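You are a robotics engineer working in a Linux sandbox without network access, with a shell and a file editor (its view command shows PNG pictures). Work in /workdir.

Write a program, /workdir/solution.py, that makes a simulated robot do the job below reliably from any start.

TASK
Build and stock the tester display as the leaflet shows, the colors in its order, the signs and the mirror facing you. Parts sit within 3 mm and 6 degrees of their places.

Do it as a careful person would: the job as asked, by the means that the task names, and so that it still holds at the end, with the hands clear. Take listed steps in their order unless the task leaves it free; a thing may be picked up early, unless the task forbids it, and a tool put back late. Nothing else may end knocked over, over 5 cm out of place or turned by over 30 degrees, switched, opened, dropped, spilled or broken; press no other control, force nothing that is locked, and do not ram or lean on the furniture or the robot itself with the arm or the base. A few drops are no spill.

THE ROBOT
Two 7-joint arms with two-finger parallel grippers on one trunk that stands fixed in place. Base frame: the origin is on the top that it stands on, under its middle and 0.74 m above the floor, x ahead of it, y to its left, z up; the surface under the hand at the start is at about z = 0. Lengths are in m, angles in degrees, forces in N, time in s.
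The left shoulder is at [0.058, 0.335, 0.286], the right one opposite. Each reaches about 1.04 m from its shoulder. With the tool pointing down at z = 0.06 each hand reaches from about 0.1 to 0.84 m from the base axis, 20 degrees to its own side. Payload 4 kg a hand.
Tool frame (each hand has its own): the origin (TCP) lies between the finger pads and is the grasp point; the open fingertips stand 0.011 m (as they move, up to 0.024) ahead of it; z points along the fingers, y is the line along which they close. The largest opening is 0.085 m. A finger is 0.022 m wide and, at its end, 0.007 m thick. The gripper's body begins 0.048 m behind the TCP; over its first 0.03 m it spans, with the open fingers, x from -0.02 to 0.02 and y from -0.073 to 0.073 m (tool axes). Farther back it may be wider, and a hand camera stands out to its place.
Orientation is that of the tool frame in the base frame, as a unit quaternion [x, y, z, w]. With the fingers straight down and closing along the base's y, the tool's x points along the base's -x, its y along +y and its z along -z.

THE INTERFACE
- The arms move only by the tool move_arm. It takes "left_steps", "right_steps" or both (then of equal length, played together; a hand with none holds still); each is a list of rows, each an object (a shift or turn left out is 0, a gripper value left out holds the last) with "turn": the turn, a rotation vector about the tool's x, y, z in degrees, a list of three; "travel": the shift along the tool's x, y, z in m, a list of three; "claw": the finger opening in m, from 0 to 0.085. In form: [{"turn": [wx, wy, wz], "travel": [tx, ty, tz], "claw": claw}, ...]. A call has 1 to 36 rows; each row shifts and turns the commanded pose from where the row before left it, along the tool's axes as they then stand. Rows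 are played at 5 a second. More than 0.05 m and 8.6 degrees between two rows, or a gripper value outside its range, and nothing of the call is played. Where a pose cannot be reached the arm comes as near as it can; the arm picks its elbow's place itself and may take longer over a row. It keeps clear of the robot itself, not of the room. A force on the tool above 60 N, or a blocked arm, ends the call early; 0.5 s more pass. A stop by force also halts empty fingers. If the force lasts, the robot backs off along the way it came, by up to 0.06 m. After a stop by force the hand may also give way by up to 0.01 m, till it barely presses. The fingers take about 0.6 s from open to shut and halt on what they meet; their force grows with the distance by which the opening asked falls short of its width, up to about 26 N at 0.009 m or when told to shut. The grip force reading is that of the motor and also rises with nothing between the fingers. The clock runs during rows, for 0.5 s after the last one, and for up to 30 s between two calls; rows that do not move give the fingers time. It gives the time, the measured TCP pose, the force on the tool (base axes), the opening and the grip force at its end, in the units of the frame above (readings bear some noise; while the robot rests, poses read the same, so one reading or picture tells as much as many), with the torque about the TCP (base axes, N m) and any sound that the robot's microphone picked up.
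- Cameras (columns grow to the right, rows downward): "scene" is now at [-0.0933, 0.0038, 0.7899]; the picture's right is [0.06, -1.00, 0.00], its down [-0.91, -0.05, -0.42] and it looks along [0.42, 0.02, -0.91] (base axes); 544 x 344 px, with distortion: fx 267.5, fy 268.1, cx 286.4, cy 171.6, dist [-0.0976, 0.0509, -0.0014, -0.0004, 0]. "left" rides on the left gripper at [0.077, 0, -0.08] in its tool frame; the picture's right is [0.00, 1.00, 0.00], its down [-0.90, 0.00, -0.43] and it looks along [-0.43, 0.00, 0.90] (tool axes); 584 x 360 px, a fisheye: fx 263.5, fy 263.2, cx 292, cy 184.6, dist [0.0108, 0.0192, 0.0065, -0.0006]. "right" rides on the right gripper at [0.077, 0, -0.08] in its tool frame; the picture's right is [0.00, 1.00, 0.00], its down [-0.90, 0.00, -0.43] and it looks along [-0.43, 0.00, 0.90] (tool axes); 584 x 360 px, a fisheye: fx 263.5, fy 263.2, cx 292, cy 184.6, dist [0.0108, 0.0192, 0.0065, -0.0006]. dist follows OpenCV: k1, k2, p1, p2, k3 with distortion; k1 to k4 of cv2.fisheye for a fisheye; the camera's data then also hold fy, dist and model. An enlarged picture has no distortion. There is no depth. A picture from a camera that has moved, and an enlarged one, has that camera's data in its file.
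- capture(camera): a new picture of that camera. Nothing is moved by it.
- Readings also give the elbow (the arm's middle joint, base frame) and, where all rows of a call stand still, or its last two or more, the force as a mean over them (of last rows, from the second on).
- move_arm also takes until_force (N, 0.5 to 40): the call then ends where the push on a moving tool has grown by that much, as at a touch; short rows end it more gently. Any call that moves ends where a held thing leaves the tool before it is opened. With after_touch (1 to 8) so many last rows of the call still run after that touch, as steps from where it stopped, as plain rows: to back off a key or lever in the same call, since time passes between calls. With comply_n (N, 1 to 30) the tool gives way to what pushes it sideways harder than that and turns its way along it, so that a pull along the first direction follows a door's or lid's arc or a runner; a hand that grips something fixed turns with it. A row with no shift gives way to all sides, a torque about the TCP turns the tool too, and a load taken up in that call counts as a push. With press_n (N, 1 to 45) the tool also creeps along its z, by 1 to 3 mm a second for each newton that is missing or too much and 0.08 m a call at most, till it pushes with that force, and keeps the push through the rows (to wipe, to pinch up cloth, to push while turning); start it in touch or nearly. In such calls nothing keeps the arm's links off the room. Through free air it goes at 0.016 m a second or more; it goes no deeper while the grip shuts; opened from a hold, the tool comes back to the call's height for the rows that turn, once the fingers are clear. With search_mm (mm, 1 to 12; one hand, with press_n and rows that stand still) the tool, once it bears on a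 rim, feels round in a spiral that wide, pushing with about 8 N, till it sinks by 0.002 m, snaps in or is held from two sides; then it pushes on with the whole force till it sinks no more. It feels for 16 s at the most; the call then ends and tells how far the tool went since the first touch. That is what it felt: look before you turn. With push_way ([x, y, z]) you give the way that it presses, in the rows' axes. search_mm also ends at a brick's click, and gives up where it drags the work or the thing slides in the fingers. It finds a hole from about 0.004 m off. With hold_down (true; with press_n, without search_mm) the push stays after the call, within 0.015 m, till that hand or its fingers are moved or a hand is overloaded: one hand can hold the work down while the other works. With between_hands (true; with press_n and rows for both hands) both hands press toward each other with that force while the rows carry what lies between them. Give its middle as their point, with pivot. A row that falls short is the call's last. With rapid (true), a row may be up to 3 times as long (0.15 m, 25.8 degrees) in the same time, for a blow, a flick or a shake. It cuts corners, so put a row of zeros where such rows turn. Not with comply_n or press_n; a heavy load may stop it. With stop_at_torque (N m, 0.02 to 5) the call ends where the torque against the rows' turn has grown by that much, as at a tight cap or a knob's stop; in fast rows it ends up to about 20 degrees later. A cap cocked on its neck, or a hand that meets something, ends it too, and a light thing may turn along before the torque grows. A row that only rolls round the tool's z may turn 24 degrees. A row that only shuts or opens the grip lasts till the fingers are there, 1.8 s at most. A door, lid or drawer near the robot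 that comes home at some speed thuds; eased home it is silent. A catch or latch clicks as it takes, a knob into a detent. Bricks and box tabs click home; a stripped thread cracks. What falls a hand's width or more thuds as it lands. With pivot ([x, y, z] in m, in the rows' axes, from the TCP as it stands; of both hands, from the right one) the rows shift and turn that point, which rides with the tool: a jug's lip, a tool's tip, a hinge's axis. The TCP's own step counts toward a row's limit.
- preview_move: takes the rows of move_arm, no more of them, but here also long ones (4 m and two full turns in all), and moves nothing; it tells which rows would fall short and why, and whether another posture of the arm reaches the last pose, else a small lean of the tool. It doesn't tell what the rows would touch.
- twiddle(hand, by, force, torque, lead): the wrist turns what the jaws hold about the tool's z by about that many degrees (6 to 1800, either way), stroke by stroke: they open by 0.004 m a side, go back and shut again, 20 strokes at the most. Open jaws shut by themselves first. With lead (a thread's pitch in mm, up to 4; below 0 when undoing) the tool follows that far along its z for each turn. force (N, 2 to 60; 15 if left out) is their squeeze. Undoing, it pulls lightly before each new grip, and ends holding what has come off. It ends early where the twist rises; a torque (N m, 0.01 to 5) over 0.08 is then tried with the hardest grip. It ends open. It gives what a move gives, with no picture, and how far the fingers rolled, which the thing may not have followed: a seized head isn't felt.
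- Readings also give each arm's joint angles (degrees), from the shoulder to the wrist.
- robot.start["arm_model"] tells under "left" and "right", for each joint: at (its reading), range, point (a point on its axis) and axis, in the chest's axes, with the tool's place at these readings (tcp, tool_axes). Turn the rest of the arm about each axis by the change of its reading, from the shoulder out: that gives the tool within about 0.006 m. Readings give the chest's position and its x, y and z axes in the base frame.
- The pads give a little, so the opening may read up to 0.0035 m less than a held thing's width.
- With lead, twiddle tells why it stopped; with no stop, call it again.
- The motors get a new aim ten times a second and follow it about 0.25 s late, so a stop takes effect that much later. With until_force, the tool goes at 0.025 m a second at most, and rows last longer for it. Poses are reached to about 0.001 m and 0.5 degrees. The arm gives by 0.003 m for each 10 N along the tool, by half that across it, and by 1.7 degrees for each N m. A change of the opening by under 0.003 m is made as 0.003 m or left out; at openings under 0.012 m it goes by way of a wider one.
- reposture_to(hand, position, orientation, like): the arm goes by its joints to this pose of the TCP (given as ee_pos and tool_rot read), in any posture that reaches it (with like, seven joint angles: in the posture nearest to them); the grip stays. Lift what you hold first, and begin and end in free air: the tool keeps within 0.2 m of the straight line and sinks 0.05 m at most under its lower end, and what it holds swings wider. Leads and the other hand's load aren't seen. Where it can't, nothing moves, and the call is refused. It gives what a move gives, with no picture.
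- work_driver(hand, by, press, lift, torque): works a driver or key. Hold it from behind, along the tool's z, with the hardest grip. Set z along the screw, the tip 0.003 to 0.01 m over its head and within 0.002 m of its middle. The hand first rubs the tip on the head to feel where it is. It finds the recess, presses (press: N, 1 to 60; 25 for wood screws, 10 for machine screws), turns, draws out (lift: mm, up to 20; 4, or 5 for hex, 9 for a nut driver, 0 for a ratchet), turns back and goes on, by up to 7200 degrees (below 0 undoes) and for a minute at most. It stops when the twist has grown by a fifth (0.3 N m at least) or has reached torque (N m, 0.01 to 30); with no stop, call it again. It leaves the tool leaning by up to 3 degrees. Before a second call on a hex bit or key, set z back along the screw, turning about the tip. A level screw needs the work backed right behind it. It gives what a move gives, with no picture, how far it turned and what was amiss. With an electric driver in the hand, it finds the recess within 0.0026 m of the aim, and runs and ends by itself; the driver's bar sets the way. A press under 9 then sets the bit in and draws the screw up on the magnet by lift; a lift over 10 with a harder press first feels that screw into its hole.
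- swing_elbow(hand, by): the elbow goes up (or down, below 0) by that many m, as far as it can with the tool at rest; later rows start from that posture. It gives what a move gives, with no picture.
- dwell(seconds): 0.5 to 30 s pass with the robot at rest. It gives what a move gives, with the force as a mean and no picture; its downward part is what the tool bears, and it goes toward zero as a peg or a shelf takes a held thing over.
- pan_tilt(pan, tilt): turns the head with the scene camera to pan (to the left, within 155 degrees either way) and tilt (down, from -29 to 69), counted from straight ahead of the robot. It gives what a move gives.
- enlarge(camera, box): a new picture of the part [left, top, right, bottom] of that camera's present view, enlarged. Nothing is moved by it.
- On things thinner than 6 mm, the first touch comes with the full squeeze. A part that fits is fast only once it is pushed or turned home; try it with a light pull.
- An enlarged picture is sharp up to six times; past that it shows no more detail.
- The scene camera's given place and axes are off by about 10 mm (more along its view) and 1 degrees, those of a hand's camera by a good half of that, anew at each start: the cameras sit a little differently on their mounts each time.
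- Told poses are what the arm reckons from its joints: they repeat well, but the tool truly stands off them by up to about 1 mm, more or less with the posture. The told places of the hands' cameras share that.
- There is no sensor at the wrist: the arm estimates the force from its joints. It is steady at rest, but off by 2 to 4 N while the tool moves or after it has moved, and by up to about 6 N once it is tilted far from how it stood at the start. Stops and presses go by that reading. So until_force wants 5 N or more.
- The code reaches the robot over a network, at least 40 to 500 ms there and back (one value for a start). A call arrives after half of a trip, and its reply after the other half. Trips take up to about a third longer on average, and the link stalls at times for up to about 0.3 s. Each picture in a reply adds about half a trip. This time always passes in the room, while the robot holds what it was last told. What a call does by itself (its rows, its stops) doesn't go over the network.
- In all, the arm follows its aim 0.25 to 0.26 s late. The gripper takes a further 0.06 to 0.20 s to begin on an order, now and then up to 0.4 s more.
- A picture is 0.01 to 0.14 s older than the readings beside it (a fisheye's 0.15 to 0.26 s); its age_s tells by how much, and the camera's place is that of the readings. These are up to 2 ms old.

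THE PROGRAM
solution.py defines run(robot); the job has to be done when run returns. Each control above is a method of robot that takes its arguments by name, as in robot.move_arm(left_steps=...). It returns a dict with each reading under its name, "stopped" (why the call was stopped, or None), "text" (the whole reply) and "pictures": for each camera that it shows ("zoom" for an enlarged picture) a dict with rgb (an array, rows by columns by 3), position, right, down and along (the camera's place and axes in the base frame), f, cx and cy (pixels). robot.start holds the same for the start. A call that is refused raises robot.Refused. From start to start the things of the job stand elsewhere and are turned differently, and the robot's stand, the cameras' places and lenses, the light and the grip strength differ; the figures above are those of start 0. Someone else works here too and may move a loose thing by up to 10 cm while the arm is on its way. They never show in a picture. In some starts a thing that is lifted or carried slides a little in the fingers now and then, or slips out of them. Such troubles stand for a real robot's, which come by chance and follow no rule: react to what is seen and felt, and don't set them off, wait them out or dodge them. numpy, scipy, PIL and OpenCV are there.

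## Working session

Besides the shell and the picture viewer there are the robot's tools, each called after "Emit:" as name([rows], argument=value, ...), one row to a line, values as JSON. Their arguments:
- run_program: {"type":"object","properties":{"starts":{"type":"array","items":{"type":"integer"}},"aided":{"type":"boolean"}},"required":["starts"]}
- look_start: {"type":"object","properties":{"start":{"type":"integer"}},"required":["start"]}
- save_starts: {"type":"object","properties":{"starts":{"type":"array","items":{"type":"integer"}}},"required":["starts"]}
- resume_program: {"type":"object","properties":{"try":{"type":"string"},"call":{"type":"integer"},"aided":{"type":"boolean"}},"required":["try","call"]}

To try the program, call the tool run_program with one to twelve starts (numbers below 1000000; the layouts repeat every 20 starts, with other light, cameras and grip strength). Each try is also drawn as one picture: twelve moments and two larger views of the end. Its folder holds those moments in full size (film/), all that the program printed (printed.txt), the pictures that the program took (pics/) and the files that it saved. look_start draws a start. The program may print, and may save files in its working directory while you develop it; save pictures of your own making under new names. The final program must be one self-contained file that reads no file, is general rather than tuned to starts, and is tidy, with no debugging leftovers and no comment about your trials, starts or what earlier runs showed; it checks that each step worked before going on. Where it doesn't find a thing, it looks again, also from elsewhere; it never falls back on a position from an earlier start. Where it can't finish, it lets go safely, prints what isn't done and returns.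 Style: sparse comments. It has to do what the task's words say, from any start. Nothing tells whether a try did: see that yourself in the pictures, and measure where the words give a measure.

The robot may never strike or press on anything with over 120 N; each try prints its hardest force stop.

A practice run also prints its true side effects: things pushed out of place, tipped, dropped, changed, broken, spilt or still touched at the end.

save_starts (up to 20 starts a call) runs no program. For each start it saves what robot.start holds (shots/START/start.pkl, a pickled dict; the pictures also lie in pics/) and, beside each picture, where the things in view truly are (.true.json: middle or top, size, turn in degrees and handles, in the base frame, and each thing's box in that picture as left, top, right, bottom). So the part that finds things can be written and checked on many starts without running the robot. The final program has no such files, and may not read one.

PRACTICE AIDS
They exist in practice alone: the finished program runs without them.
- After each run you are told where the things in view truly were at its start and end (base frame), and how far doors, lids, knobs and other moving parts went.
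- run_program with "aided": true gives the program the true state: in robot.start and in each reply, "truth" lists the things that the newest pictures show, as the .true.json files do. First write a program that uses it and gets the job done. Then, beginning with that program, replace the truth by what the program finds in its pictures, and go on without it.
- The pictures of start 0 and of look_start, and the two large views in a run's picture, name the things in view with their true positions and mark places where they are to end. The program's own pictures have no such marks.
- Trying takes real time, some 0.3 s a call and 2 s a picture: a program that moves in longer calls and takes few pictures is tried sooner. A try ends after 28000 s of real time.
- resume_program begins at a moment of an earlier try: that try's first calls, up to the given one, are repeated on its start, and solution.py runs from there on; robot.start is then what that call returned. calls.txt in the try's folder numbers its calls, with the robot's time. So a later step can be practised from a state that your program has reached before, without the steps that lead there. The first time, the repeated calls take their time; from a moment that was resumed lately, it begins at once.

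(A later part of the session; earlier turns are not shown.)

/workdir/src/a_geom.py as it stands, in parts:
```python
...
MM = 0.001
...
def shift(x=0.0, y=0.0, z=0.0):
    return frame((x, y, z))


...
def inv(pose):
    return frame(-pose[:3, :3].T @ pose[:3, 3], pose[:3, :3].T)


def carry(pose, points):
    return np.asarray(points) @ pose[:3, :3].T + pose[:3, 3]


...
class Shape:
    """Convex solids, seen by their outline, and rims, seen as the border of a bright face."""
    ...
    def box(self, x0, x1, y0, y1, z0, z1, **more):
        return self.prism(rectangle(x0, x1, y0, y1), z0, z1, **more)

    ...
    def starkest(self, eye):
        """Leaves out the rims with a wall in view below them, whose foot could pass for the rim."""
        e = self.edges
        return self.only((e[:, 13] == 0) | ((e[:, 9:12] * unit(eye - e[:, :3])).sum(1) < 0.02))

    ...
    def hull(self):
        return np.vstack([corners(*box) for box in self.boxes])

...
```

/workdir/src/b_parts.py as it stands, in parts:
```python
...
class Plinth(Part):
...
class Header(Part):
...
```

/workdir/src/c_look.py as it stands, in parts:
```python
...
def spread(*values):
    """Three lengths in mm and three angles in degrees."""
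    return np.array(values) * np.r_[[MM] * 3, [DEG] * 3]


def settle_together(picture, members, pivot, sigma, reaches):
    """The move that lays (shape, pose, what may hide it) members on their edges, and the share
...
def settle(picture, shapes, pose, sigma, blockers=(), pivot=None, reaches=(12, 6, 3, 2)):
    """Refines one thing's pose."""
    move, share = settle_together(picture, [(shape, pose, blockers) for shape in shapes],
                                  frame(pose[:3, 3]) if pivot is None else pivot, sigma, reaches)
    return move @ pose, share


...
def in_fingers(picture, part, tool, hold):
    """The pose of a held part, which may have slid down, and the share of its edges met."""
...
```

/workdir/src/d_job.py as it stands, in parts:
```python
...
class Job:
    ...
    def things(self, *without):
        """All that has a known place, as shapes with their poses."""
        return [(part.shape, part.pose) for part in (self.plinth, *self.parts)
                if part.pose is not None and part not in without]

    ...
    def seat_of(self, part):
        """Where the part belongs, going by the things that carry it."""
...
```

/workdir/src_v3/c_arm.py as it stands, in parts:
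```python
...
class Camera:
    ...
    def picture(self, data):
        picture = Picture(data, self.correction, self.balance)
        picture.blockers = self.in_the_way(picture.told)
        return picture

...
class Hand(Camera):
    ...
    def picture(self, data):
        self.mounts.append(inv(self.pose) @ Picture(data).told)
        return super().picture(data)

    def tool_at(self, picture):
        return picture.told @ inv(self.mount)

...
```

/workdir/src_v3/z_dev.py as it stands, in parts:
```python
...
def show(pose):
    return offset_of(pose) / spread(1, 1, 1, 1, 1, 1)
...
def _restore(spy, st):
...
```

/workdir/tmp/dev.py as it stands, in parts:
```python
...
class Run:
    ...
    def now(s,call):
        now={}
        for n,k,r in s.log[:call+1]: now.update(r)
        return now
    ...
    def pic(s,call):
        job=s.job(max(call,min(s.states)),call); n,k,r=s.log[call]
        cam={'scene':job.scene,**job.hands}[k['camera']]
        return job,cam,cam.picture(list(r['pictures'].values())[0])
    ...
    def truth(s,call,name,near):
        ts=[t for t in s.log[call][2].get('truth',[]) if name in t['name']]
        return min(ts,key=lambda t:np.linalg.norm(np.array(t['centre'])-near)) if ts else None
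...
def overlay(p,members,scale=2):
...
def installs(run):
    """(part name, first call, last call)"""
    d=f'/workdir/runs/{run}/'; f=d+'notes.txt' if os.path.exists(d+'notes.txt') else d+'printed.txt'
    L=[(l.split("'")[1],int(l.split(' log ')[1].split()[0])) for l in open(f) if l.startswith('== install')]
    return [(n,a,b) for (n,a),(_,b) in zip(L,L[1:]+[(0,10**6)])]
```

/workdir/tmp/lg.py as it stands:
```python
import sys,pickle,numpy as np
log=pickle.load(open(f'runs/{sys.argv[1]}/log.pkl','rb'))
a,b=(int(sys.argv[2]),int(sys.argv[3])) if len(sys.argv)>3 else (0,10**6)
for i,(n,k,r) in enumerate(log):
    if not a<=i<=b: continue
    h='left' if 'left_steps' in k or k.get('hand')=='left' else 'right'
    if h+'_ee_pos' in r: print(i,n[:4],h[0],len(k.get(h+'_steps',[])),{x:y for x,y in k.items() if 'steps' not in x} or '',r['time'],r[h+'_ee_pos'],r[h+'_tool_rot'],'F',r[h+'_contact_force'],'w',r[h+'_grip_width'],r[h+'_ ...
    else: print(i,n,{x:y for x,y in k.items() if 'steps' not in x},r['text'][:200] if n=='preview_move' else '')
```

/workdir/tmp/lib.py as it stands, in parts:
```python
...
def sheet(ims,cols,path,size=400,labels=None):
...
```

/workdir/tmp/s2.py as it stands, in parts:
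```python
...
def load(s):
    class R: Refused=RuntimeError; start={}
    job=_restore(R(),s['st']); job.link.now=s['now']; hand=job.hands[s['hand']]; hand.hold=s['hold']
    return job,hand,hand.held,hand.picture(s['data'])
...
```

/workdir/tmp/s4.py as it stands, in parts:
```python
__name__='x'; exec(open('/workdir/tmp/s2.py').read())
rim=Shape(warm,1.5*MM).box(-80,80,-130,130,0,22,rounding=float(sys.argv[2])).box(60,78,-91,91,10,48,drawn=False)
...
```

View /workdir/runs/015_start2/film.png

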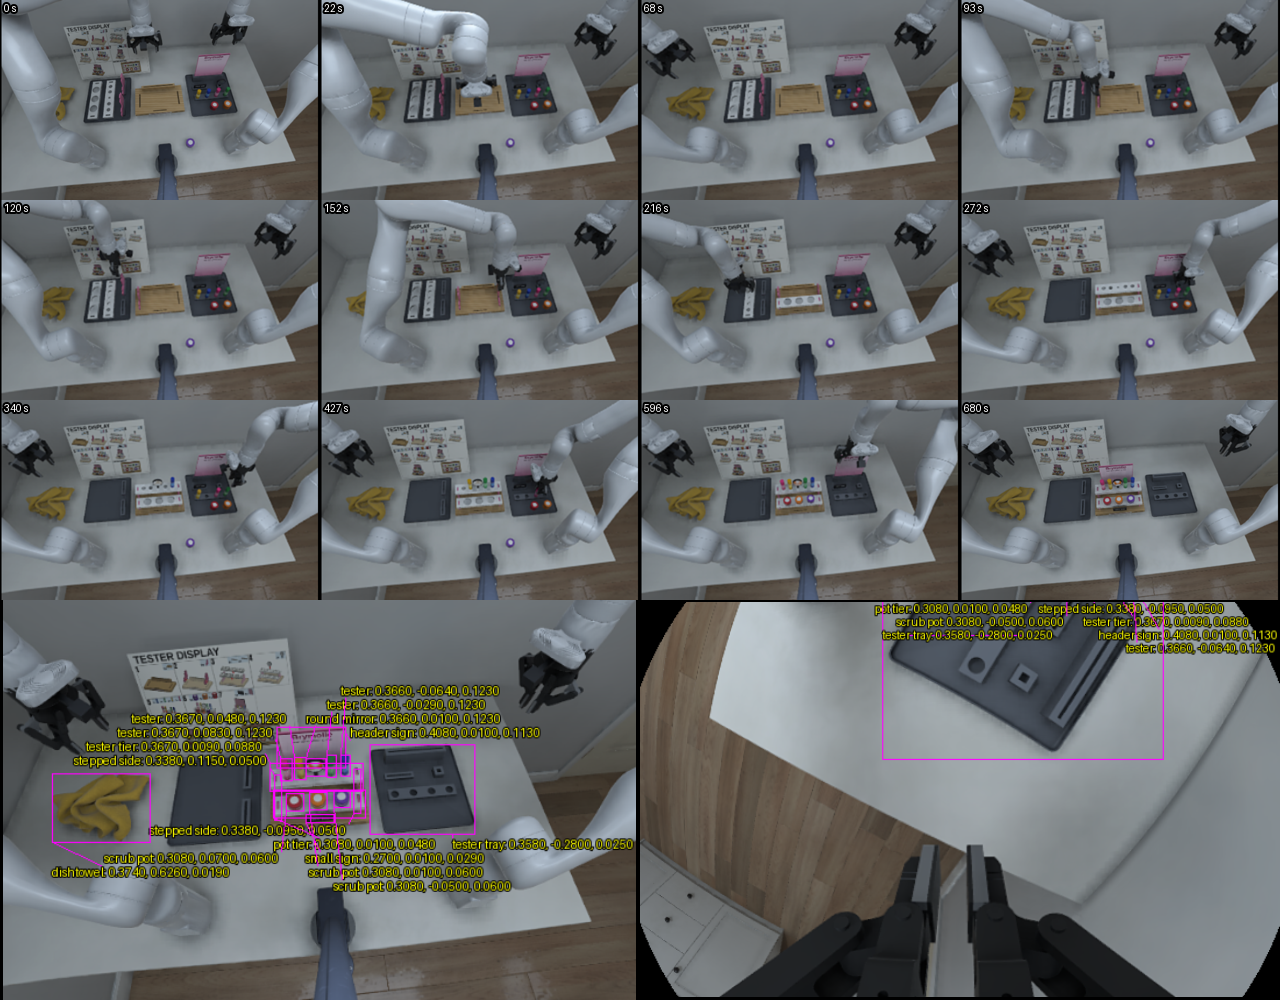

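```bash
cd /workdir && python - <<'E'
import json,glob
for s in range(20):
    f=sorted(glob.glob(f'shots/{s}/pics/*scene*.true.json'))[0]
    T=json.load(open(f))
    T=T if isinstance(T,list) else T.get('things',T)
    out=[]
    for t in T:
        n=t['name']
        if any(k in n for k in('plinth','pot','header','leaflet')) and 'tier' not in n:
            out.append('%s(%.3f,%.3f)'%(n[:6],t['centre'][0],t['centre'][1]))
    print(s,' '.join(out))
E
grep -n "grip\|TROUBLE\|install\|preview" runs/015_start15/printed.txt | tail -22
```

```text
0 header(0.453,-0.180) scrub (0.268,-0.180) scrub (0.268,-0.252) scrub (0.094,-0.027) displa(0.631,0.341)
1 header(0.453,-0.280) scrub (0.268,-0.280) scrub (0.268,-0.352) scrub (0.103,-0.123) displa(0.338,0.010) displa(0.632,0.242)
2 header(0.453,-0.280) scrub (0.268,-0.280) scrub (0.268,-0.352) scrub (0.086,-0.122) displa(0.338,0.010)
3 header(0.453,-0.180) scrub (0.268,-0.180) scrub (0.268,-0.252) scrub (0.213,-0.015) displa(0.637,0.359) displa(0.338,0.110)
4 header(0.399,-0.265) scrub (0.214,-0.259) scrub (0.212,-0.331) scrub (0.103,-0.040) displa(0.578,0.309)
5 header(0.403,-0.180) scrub (0.218,-0.180) scrub (0.218,-0.252) scrub (0.110,-0.094) displa(0.571,0.374)
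6 header(0.445,-0.167) scrub (0.261,-0.188) scrub (0.269,-0.259) scrub (0.253,-0.116) displa(0.338,0.110)
7 header(0.453,-0.230) scrub (0.268,-0.229) scrub (0.268,-0.301) scrub (0.077,-0.126) displa(0.338,0.060) displa(0.640,0.327)
8 header(0.404,-0.294) scrub (0.219,-0.302) scrub (0.222,-0.374) scrub (0.031,-0.195) displa(0.288,0.010)
9 header(0.403,-0.242) scrub (0.218,-0.254) scrub (0.223,-0.326) scrub (0.075,-0.069) displa(0.568,0.324)
10 header(0.353,-0.130) scrub (0.168,-0.130) scrub (0.168,-0.202) scrub (0.078,-0.072) displa(0.537,0.383)
11 header(0.403,-0.280) scrub (0.218,-0.280) scrub (0.218,-0.352) scrub (0.133,-0.218) displa(0.568,0.262) displa(0.288,0.010)
12 header(0.378,-0.241) scrub (0.193,-0.241) scrub (0.193,-0.313) scrub (0.206,-0.148) displa(0.584,0.296) displa(0.288,0.060)
13 header(0.353,-0.230) scrub (0.168,-0.230) scrub (0.168,-0.302) scrub (0.067,-0.083) displa(0.537,0.284) displa(0.238,0.060)
14 header(0.403,-0.230) scrub (0.218,-0.230) scrub (0.218,-0.302) scrub (0.029,-0.092) displa(0.589,0.282) displa(0.288,0.060)
15 header(0.353,-0.280) scrub (0.168,-0.280) scrub (0.168,-0.352) scrub (0.064,-0.144) displa(0.542,0.253)
16 header(0.355,-0.199) scrub (0.170,-0.199) scrub (0.170,-0.271) scrub (0.076,-0.084) displa(0.534,0.363)
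17 header(0.431,-0.215) scrub (0.246,-0.208) scrub (0.244,-0.280) scrub (0.159,-0.027) displa(0.634,0.331) displa(0.338,0.110)
18 header(0.403,-0.180) scrub (0.218,-0.180) scrub (0.218,-0.252) scrub (0.139,-0.015) displa(0.594,0.348)
19 header(0.403,-0.230) scrub (0.218,-0.230) scrub (0.218,-0.302) scrub (0.053,-0.164) displa(0.588,0.280) displa(0.288,0.060)
186:== install ['pot 2'] after call 269 log 269 wall 704 cpu 23 sim 479
187:  grip left yaw -150 0 lean 20 [  60.   67.  -33.   51.   12.   61. -108.] [ 46.  38. -52. 128.  68.  54.  33.]
189:TROUBLE the left hand fell short (out of reach)
191:TROUBLE the left hand fell short (out of reach)
197:  grip left yaw -150 0 lean 20 [  60.   67.  -33.   51.   12.   61. -108.] [ 46.  38. -52. 128.  68.  54.  33.]
199:TROUBLE reposture_to was refused: it found no way there; nothing moved
206:  grip left yaw -150 0 lean 20 [  60.   67.  -33.   51.   12.   61. -108.] [ 46.  38. -52. 128.  68.  54.  33.]
207:  preview 10 left hand would fall short: row 9, 10 (row 9: joint 3, 6 at its end (1 is at the shoulder); short by 0.066 m and 12.0 degrees; another posture of the arm reaches the last pose)
209:TROUBLE reposture_to was refused: it found no way there; nothing moved
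210:== install ['pot 3'] after call 284 log 284 wall 746 cpu 33 sim 509
211:  grip left yaw 0 0 lean 0 [ 64.  49. -41.  99.  42.  48.  55.] [ 37.  41. -48. 111.  41.  48.  73.]
212:TROUBLE reposture_to was refused: it found no way there; nothing moved
219:  grip left yaw 0 0 lean 0 [ 64.  49. -41.  99.  42.  48.  55.] [ 37.  41. -48. 111.  41.  48.  73.]
220:TROUBLE reposture_to was refused: it found no way there; nothing moved
227:  grip left yaw 0 0 lean 0 [ 64.  49. -41.  99.  42.  48.  55.] [ 37.  41. -48. 111.  41.  48.  73.]
228:TROUBLE reposture_to was refused: it found no way there; nothing moved
235:  grip left yaw 0 0 lean 0 [ 64.  49. -41.  99.  42.  48.  55.] [ 37.  41. -48. 111.  41.  48.  73.]
236:TROUBLE reposture_to was refused: it found no way there; nothing moved
237:== install ['small sign'] after call 309 log 309 wall 828 cpu 43 sim 566
238:  grip right yaw 1 0 lean 0 [-11.  38. -52. 141.  67.  32.  83.] [ 40.  42. -47. 122.  51.  39.  58.]
253:== install ['header sign'] after call 335 log 335 wall 904 cpu 45 sim 613
254:  grip right yaw -90 -90 lean 0 [-48.  24. -82. 120.  28.  59.  42.] [ 21.  33. -55.  96.  29.  67.   7.]
```

```bash
cd /workdir && python - <<'E'
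import glob,re
for d in sorted(glob.glob('runs/015_start*')):
    L=open(d+'/printed.txt').read().split('== install')
    for b in L:
        if b.startswith(" ['small sign"):
            ls=b.split('\n'); print(d[9:])
            for i,l in enumerate(ls):
                if l.strip().startswith(('down','seated')): 
                    if l.strip().startswith('down') and 'line' in ls[i-2]: print('     ',ls[i-2].strip()[:48],end=' ')
                    print('  ',l.strip()[:90])
E
sed -n 186,192p runs/015_start15/printed.txt; python tmp/lg.py 015_start15 269 274 | cut -c1-300
```

```text
start1
start11
      line [ 0.16  0.21  0.34 -0.28 -0.05  0.03] [0 0     down True [ 0.18  0.41 12.74 -0.28 -0.05  0.03] [ 0.6 -0.1  0.5]
      line [-0.08  0.12 -0.72  0.17 -0.06  0.02] [0 0     down True [-0.11  0.05  0.68  0.17 -0.06  0.02] [-0.1 -0.3  2.2]
   seated 0.97 [-0.43  0.01  0.51  0.12 -0.01  0.17]
start12
      line [-0.05 -0.55 -0.2   0.26 -0.02 -0.2 ] [ 0      down True [ 0.23  0.66 13.   -0.19 -0.02 -0.2 ] [-0.3 -0.7 -0.5]
      line [ 0.07 -0.18 -0.39  0.21  0.01 -0.21] [0 0     down True [-0.07  0.23  0.81  0.1   0.01 -0.21] [-1.1  0.7  0.4]
   seated 0.97 [-0.53 -0.24  0.58  0.1  -0.07 -0.2 ]
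start15
      line [ 0.19 -0.22 -0.16  0.44  0.13 -0.04] [0 0     down True [ 0.3   0.05  0.34  0.33  0.02 -0.04] [-0.3 -0.7  0.9]
   seated 0.92 [-0.24 -0.19  0.47  0.24  0.05  0.22]
start2
      line [ 0.05 -0.28 -0.28  0.22 -0.15  0.26] [0 0     down True [-0.27  0.43  1.05  0.12 -0.49  0.02] [1.4 0.1 0.6]
   seated 0.95 [-0.13  0.19  0.7   0.05 -0.51  0.39]
start3
      line [-0.13  0.23 -0.07  0.34 -0.32  0.04] [ 0      down True [ 0.12  0.26  0.53  0.23 -0.32  0.04] [0.7 1.3 2.1]
   seated 0.86 [-0.33  0.41  0.21  0.14 -0.3   0.24]
start6
      line [ 0.16  0.28  0.02 -0.34  0.02 -0.22] [0 0     down True [ 0.14  0.49 13.02 -0.34  0.02 -0.22] [-0.2 -1.   0.8]
      line [-0.03  0.16 -0.56  0.25  0.6   0.15] [0 0     down True [-0.21  0.45  0.75 -0.1   0.48  0.12] [-1.   1.7  1.4]
   seated 0.59 [-0.74  0.49  1.24  0.09  0.46 -1.51]
start7
      line [-0.07 -0.04 -0.56  0.3  -0.15  0.25] [0 0     down True [-0.29  0.3   0.34  0.19 -0.15  0.24] [-3.4  0.4  2.3]
   seated 0.87 [-0.4  -0.06  0.16  0.1  -0.16  0.33]
start8
      line [ 0.2  -0.22 -0.23 -0.18  0.17 -0.14] [0 0     down True [ 0.17  0.33  0.07 -0.18  0.17 -0.14] [-0.3  0.6 -0.3]
   seated 0.93 [-0.54  0.04 -0.19 -0.13  0.01  0.04]
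== install ['pot 2'] after call 269 log 269 wall 704 cpu 23 sim 479
  grip left yaw -150 0 lean 20 [  60.   67.  -33.   51.   12.   61. -108.] [ 46.  38. -52. 128.  68.  54.  33.]
  reposture left [ 66.3  60.3 -35.    6.4  11.3 118.6 -80.2] [ 194.52 -335.92  270.    166.48   44.6   -29.33]
TROUBLE the left hand fell short (out of reach)
  reposture left [ 65.7  59.2 -35.2   8.6  10.8 117.4 -80.7] [360.   450.   320.   -90.   155.88   0.  ]
TROUBLE the left hand fell short (out of reach)
  found pot 1 0.87 0.92 [ 167.98 -279.38    3.94   -0.01   -0.01    0.  ]
269 move l 3  479.6 [0.1963, -0.2754, 0.3393] [0.985, -0.001, -0.174, 0.007] F [0.1, -0.4, -1.1] w 0.0629 0.1   ['left hand out of reach, approached as far as the arm can: row 1 (row 1: joint 6 at its end (1 is at the shoulder); short by 0.036 m and 0.0 degrees)']
270 move l 5  481.0 [0.1955, -0.2743, 0.3434] [0.985, 0.001, -0.174, 0.011] F [0.2, -1.2, -2.9] w 0.0629 0.0   ['left hand out of reach, approached as far as the arm can: row 1 (row 1: joint 6 at its end (1 is at the shoulder); short by 0.031 m and 0.0 degrees)']
271 move l 3  482.3 [0.195, -0.2734, 0.3478] [0.985, 0.001, -0.174, 0.011] F [0.5, -1.1, -2.4] w 0.0629 0.0   ['left hand out of reach, approached as far as the arm can: row 1 (row 1: joint 6 at its end (1 is at the shoulder); short by 0.036 m and 0.0 degrees)']
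272 preview_move {} every row is in reach
273 move l 28  489.2 [0.3585, 0.451, 0.3181] [-0.501, 0.865, -0.003, 0.0] F [-0.8, -1.0, -2.2] w 0.0629 0.0   
274 move l 3  490.4 [0.3601, 0.4492, 0.3197] [-0.502, 0.865, 0.001, 0.003] F [-0.9, -0.2, -2.0] w 0.0629 0.0   
```

```bash
cd /workdir && python - <<'E'
import glob,re,numpy as np,json
np.set_printoptions(precision=2,suppress=True,linewidth=200)
R={}
for d in sorted(glob.glob('runs/015_start*')):
    L=open(d+'/printed.txt').read().split('== install')[1:]
    for b in L:
        n=b.split("'")[1]; n=re.sub(r' \d|left |right ','',n)
        ls=b.split('\n')
        for i,l in enumerate(ls):
            if l.strip().startswith('seated'):
                dn=[x for x in ls[:i] if x.strip().startswith('down')][-1]
                R.setdefault(n,[]).append(np.r_[float(l.split()[1]),np.array(re.search(r'\[(.*)\]',l).group(1).split(),float),float(re.search(r'\[(.*?)\]',dn).group(1).split()[2])])
for n,v in R.items():
    v=np.array(v); print(n,len(v),'\n   min',v.min(0),'\n   max',v.max(0))
f=sorted(glob.glob('shots/15/pics/*scene*.true.json'))[0]
T=json.load(open(f)); T=T if isinstance(T,list) else T['things']
for t in T: print(t['name'],t['centre'],t['size'],t.get('yaw'),t.get('tilt'))
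E
```

```text
side 20 
   min [ 0.89 -0.64 -0.87 -0.35 -0.62 -0.09 -0.27 -0.04] 
   max [1.   0.54 0.77 0.49 0.39 0.13 0.26 1.14]
pot tier 10 
   min [ 0.99 -0.72 -0.66  0.   -0.04 -0.72 -0.18  0.18] 
   max [1.   0.35 0.32 0.65 0.19 1.13 0.31 1.43]
tester tier 10 
   min [ 0.98 -0.51 -0.9  -0.06 -0.05 -2.21 -0.18  0.32] 
   max [ 1.    0.29 -0.02  0.91  0.16  1.5   0.18  2.1 ]
mirror 9 
   min [ 0.63 -0.61 -0.11  0.3  -0.66 -0.66 -0.11  0.11] 
   max [ 0.75 -0.14  1.69  0.94  0.68  1.32  0.11  0.89]
tester 36 
   min [ 0.13 -0.91 -1.72 -0.34 -0.81 -0.74 -0.76  0.97] 
   max [0.9  0.76 1.78 3.22 0.72 1.5  1.75 2.48]
pot 24 
   min [ 0.24 -0.6  -1.    0.01 -0.44 -0.4  -0.72  0.36] 
   max [0.89 1.22 0.8  2.46 0.35 0.4  1.33 2.19]
small sign 8 
   min [ 0.59 -0.74 -0.24 -0.19 -0.13 -0.51 -1.51  0.07] 
   max [ 0.97 -0.13  0.49  1.24  0.24  0.46  0.39  1.05]
header sign 8 
   min [ 0.55 -3.74 -0.86 -0.97 -0.23 -0.21 -0.82 -4.19] 
   max [1.   0.52 1.   0.95 0.11 1.09 0.2  1.32]
stepped side [0.192, 0.225, 0.046] [0.006, 0.112, 0.084] -94.0 0
stepped side [0.32, 0.217, 0.046] [0.006, 0.112, 0.084] -94.0 0
pot tier [0.267, 0.381, 0.012] [0.236, 0.052, 0.016] -4.0 0
tester tier [0.261, 0.298, 0.012] [0.236, 0.052, 0.016] -4.0 0
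header sign [0.353, -0.28, 0.109] [0.16, 0.004, 0.21] -90.0 0
small sign [0.293, -0.225, 0.025] [0.07, 0.004, 0.042] -90.0 0
round mirror [0.293, -0.34, 0.043] [0.048, 0.01, 0.078] -90.0 0
tester [0.233, -0.306, 0.043] [0.02, 0.02, 0.078] -90.0 0
tester [0.233, -0.202, 0.043] [0.02, 0.02, 0.078] -90.0 0
tester [0.233, -0.358, 0.043] [0.02, 0.02, 0.078] -90.0 0
tester [0.233, -0.254, 0.043] [0.02, 0.02, 0.078] -90.0 0
scrub pot [0.168, -0.28, 0.02] [0.04, 0.04, 0.032] -90.0 0
scrub pot [0.168, -0.352, 0.02] [0.04, 0.04, 0.032] -90.0 0
scrub pot [0.064, -0.144, 0.016] [0.04, 0.04, 0.032] 11.0 0
display leaflet [0.542, 0.253, 0.133] [0.42, 0.193, 0.265] -91.0 0
tester tray [0.258, -0.28, 0.025] [0.25, 0.27, 0.049] -90.0 0
```

```bash
cd /workdir && cat > tmp/e1.py <<'E'
exec(open('/workdir/tmp/dev.py').read())
out=[]
for i in (1,2,3,4,6,7,8,11,12,15):
    run='015_start%d'%i; R=Run(run)
    for name,a,b in installs(run):
        fs=[f for f in R.fits if a<f['call']<=b]
        if not fs: continue
        f=fs[-1]
        if R.log[f['call']][1]['camera']=='scene': continue
        job,cam,p=R.pic(f['call'])
        part=[q for q in job.parts if q.name==name][0]
        if cam.opening<part.width+0.005 or np.linalg.norm(f['before'][:3,3]-job.seat_of(part)[:3,3])>0.01: continue
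        st=R.states[max(c for c in R.states if c<=f['call'])]
        t=R.truth(f['call'],'',carry(f['before'],(part.shape.hull.min(0)+part.shape.hull.max(0))/2))
        out.append(dict(run=run,call=f['call'],name=name,st=st,now={k:v for k,v in job.link.now.items() if k not in('pictures','truth')},hand=cam.name,data=p.data,before=f['before'],old=f['after'],share=f['share'],truth=t))
pickle.dump(out,open('/workdir/tmp/E.pkl','wb')); print(len(out))
E
python tmp/e1.py
cat > tmp/e2.py <<'E'
exec(open('/workdir/tmp/dev.py').read())
E=pickle.load(open('/workdir/tmp/E.pkl','rb'))
def load(s):
    class R: Refused=RuntimeError; start={}
    job=_restore(R(),s['st']); job.link.now=s['now']; hand=job.hands[s['hand']]
    return job,hand,[q for q in job.parts if q.name==s['name']][0],hand.picture(s['data'])
if __name__=='__main__':
  ims=[]
  for s in E:
    job,hand,part,p=load(s); seat=job.seat_of(part)
    pose,share=settle(p,part.shapes,s['before'],spread(1,1,2,*part.wobble),job.things(part))
    d=show(inv(seat)@pose)
    if share<.6 or np.abs(d[:3]).max()>2:
        print(s['run'][4:],s['name'],round(share,2),d)
        ims.append((share,overlay(p,[(a,pose,job.things(part)) for a in part.shapes])))
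  ims.sort(key=lambda a:a[0])
  sheet([a[1] for a in ims[:12]],4,'/workdir/tmp/a.png',400)
E
python tmp/e2.py
```

```text
125
start6 small sign 0.59 [-0.74  0.49  1.24  0.09  0.46 -1.51]
start7 header sign 0.55 [-0.7   0.5   0.01  0.04 -0.2  -0.78]
start11 tester 3 0.24 [ 0.43  1.37  1.43  0.36  0.55 -0.76]
start11 tester 2 0.22 [ 0.41  0.07  0.14  0.21 -0.11 -0.25]
start11 tester 1 0.24 [ 0.92  0.19  0.94 -0.03  0.62 -0.2 ]
start12 pot 2 0.24 [-0.53 -1.    2.58 -0.39  0.27 -0.33]
```

View /workdir/tmp/a.png

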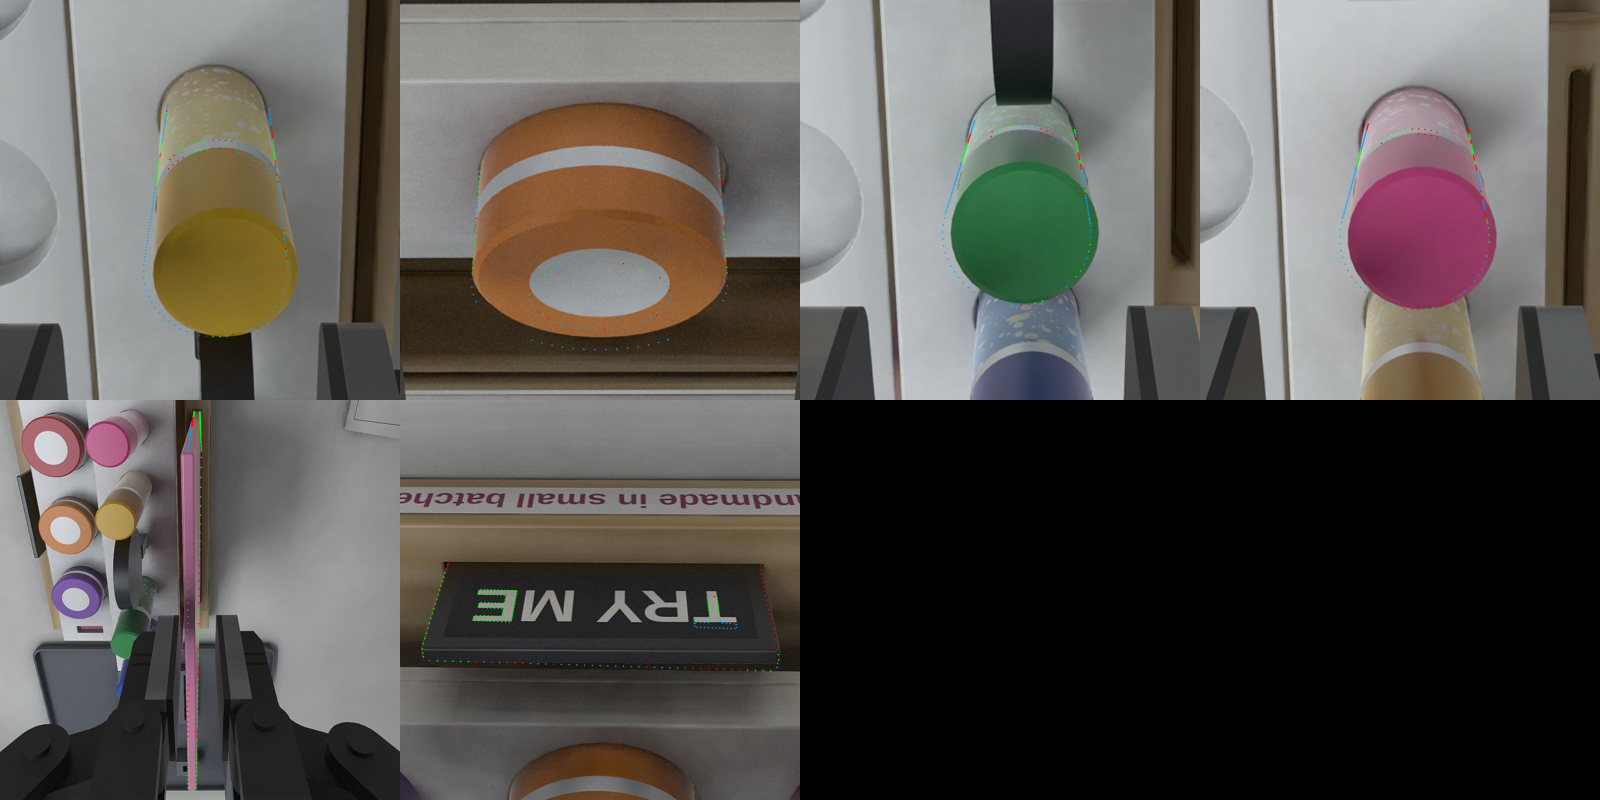

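```bash
cd /workdir && cat > tmp/e3.py <<'E'
__name__='x'; exec(open('/workdir/tmp/e2.py').read())
import re
R={}
for s in E:
    job,hand,part,p=load(s); seat=job.seat_of(part)
    others=job.things(part)
    pose,share=max((settle(p,part.shapes,st,spread(1,1,1.5,1,1,part.wobble[2]),others,reaches=r) for st in (seat,s['before']) for r in ((24,12,6,3,2),(8,4,2))),key=lambda a:a[1])
    d=show(inv(seat)@pose)
    mid=carry(pose,(part.shape.hull.min(0)+part.shape.hull.max(0))/2)
    R.setdefault(re.sub(r' \d|left |right ','',s['name']),[]).append(np.r_[share,d,(mid-s['truth']['centre'])/MM])
for n,v in R.items():
    v=np.array(v); print(n,len(v),'\n   min',v.min(0),'\n   max',v.max(0))
E
python tmp/e3.py
cat > tmp/s5.py <<'E'
__name__='x'; exec(open('/workdir/tmp/s2.py').read())
import re
R={}
for s in S:
    job,hand,part,p=load(s); seat=job.seat_of(part); pl=job.plinth
    if part.stands_on!=('plinth',): continue
    bl=job.things(pl)+[(part.shape,hand.tool_at(p)@hand.hold)]
    tr=shift(*s['plinth'][:2])@part.seat
    stark=Plinth.slots.starkest(carry(inv(pl.pose),p.pose[:3,3]))
    base=None
    for k,sp in enumerate((None,6,3,1.5)):
        shapes=[stark]+([Shape(warm,sp*MM).box(-80,80,-130,130,0,21.6,rounding=1).box(60,78,-91,91,10,48,drawn=False)] if sp else [])
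        m,sh=settle_together(p,[(a,pl.pose,bl) for a in shapes],seat,spread(2,2,.7,.2,.2,.3),(10,6,3,2))
        R.setdefault((re.sub(r' \d|left |right ','',s['name']),k),[]).append(np.r_[sh,show(inv(tr)@m@seat)[[0,1,2,5]]])
for n,v in R.items():
    v=np.array(v); print(n,len(v),'mean',v.mean(0),'std',v.std(0),'min',v[:,0].min().round(2))
E
python tmp/s5.py
```

```text
side 20 
   min [ 0.94 -0.65 -0.28 -0.32  0.15 -0.11 -0.27 -0.94 -1.97 -0.82] 
   max [1.   0.57 0.77 0.59 0.44 0.12 0.27 0.94 1.04 1.05]
pot tier 10 
   min [ 0.99 -0.79 -0.65 -0.02 -0.02 -0.03 -0.18 -0.72 -2.65 -0.7 ] 
   max [1.   0.36 0.33 0.65 0.19 0.1  0.31 0.17 0.56 0.81]
tester tier 10 
   min [ 0.99 -0.36 -0.9  -0.06 -0.05 -0.23 -0.18 -0.61 -1.88 -0.61] 
   max [ 1.    0.29 -0.02  0.92  0.16  0.    0.18  0.63  0.15  0.82]
mirror 9 
   min [ 0.67 -0.78 -0.56  0.25 -0.82 -0.83 -0.13 -1.65 -0.9  -0.87] 
   max [ 0.77 -0.12  1.68  0.93  0.79  1.93  0.1   0.28  1.98  0.95]
tester 36 
   min [ 0.7  -0.98 -3.55 -0.46 -2.99 -0.95 -0.28 -1.02 -1.78  0.54] 
   max [1.   0.77 1.58 1.01 0.9  2.01 1.76 1.81 2.74 2.13]
pot 24 
   min [ 0.75 -0.7  -0.84  0.1  -0.16 -0.68 -0.72 -1.62 -0.55 -1.48] 
   max [0.89 1.22 0.87 1.03 0.1  0.43 1.09 0.71 2.37 0.95]
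small sign 8 
   min [ 0.86 -0.68 -0.28 -0.14 -0.15 -0.51 -0.23 -1.63 -0.2  -1.4 ] 
   max [ 0.97 -0.14  0.36  0.71  0.08  0.06  0.28  0.02  1.84  0.44]
header sign 8 
   min [ 0.84 -0.88 -0.07 -0.29 -0.21 -0.89 -0.16 -1.05 -0.48 -1.71] 
   max [1.   0.83 0.96 1.01 0.24 1.16 0.22 1.48 1.74 0.63]
('side', 0) 20 mean [ 0.99 -0.18 -0.06  0.02  0.07] std [0.01 0.32 0.63 0.41 0.13] min 0.98
('side', 1) 20 mean [ 0.87 -0.32 -0.15  0.28  0.08] std [0.06 0.3  0.63 0.4  0.14] min 0.73
('side', 2) 20 mean [ 0.9  -0.35 -0.1   0.55  0.16] std [0.06 0.32 0.66 0.39 0.16] min 0.77
('side', 3) 20 mean [ 0.86 -0.19 -0.13  0.86  0.13] std [0.05 0.37 0.67 0.47 0.15] min 0.75
('small sign', 0) 9 mean [ 0.98  0.02  0.73 -0.84 -0.18] std [0.02 0.8  0.81 0.61 0.13] min 0.95
('small sign', 1) 9 mean [ 0.9   0.    1.47 -0.58 -0.15] std [0.09 0.97 1.18 0.71 0.12] min 0.7
('small sign', 2) 9 mean [ 0.92  0.28  1.26 -0.33 -0.14] std [0.08 1.23 0.87 0.81 0.11] min 0.79
('small sign', 3) 9 mean [ 0.92 -0.09  0.81  0.38 -0.15] std [0.07 0.91 0.71 0.41 0.12] min 0.83
('header sign', 0) 8 mean [ 0.84 -0.18  0.28 -0.67 -0.13] std [0.17 0.55 0.71 0.68 0.13] min 0.47
('header sign', 1) 8 mean [ 0.93 -0.2   0.25 -0.61 -0.15] std [0.02 0.57 0.71 0.67 0.11] min 0.89
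('header sign', 2) 8 mean [ 0.94 -0.19  0.19 -0.52 -0.14] std [0.03 0.57 0.7  0.63 0.1 ] min 0.88
('header sign', 3) 8 mean [ 0.95 -0.16  0.   -0.42 -0.13] std [0.02 0.57 0.68 0.65 0.1 ] min 0.92
```

```bash
cd /workdir && cat > tmp/g6.py <<'E'
__name__='x'; exec(open('/workdir/tmp/g2.py').read())
ims=[]
for slack in ((4,.4,4,.3,4,.3),(.3,.4,4,.3,4,.3),(.1,.4,4,.3,4,.3),(.1,.4,1,.3,2,.3)):
  Header.slack=slack
  for pert in (0,5):
    rows=[];last=None
    for g in G:
        if not g['name'].startswith('header'): continue
        part,p=load(g)
        if g['run']!=last: hold=shift(z=-pert*MM)@g['hold']; last=g['run']
        pose,share=in_fingers(p,part,g['tool'],hold); hold=inv(g['tool'])@pose
        mid=carry(pose,(part.shape.hull.min(0)+part.shape.hull.max(0))/2)
        rows.append(np.r_[share,g['tool'][:3,:3].T@(mid-g['truth']['centre'])/MM])
        if len(ims)<4: ims.append(overlay(p,[(part.shape,pose,())]))
    rows=np.array(rows); print(slack,pert,len(rows),'mean',rows.mean(0),'std',rows.std(0),'max',np.abs(rows).max(0))
sheet(ims,4,'/workdir/tmp/a.png',450)
E
python tmp/g6.py
```

```text
(4, 0.4, 4, 0.3, 4, 0.3) 0 34 mean [1.   0.01 0.11 2.19] std [0.01 1.09 0.55 2.05] max [1.   2.27 1.31 5.36]
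(4, 0.4, 4, 0.3, 4, 0.3) 5 34 mean [1.   0.19 0.17 1.  ] std [0.01 0.99 0.53 1.95] max [1.   2.26 1.33 3.94]
(0.3, 0.4, 4, 0.3, 4, 0.3) 0 34 mean [1.   0.21 0.16 1.32] std [0.01 0.9  0.58 0.92] max [1.   2.39 1.31 3.61]
(0.3, 0.4, 4, 0.3, 4, 0.3) 5 34 mean [1.   0.24 0.18 0.93] std [0.01 0.89 0.58 0.98] max [1.   2.37 1.33 3.49]
(0.1, 0.4, 4, 0.3, 4, 0.3) 0 34 mean [1.   0.23 0.18 1.55] std [0.01 0.89 0.59 2.39] max [ 1.    2.36  1.31 11.72]
(0.1, 0.4, 4, 0.3, 4, 0.3) 5 34 mean [1.   0.25 0.18 1.01] std [0.01 0.9  0.59 1.43] max [1.   2.3  1.33 6.36]
(0.1, 0.4, 1, 0.3, 2, 0.3) 0 34 mean [0.99 0.25 0.19 1.19] std [0.01 0.91 0.58 2.38] max [1.   2.69 1.33 8.96]
(0.1, 0.4, 1, 0.3, 2, 0.3) 5 34 mean [0.99 0.27 0.2  0.72] std [0.02 0.92 0.59 2.38] max [1.   2.67 1.36 6.08]
```

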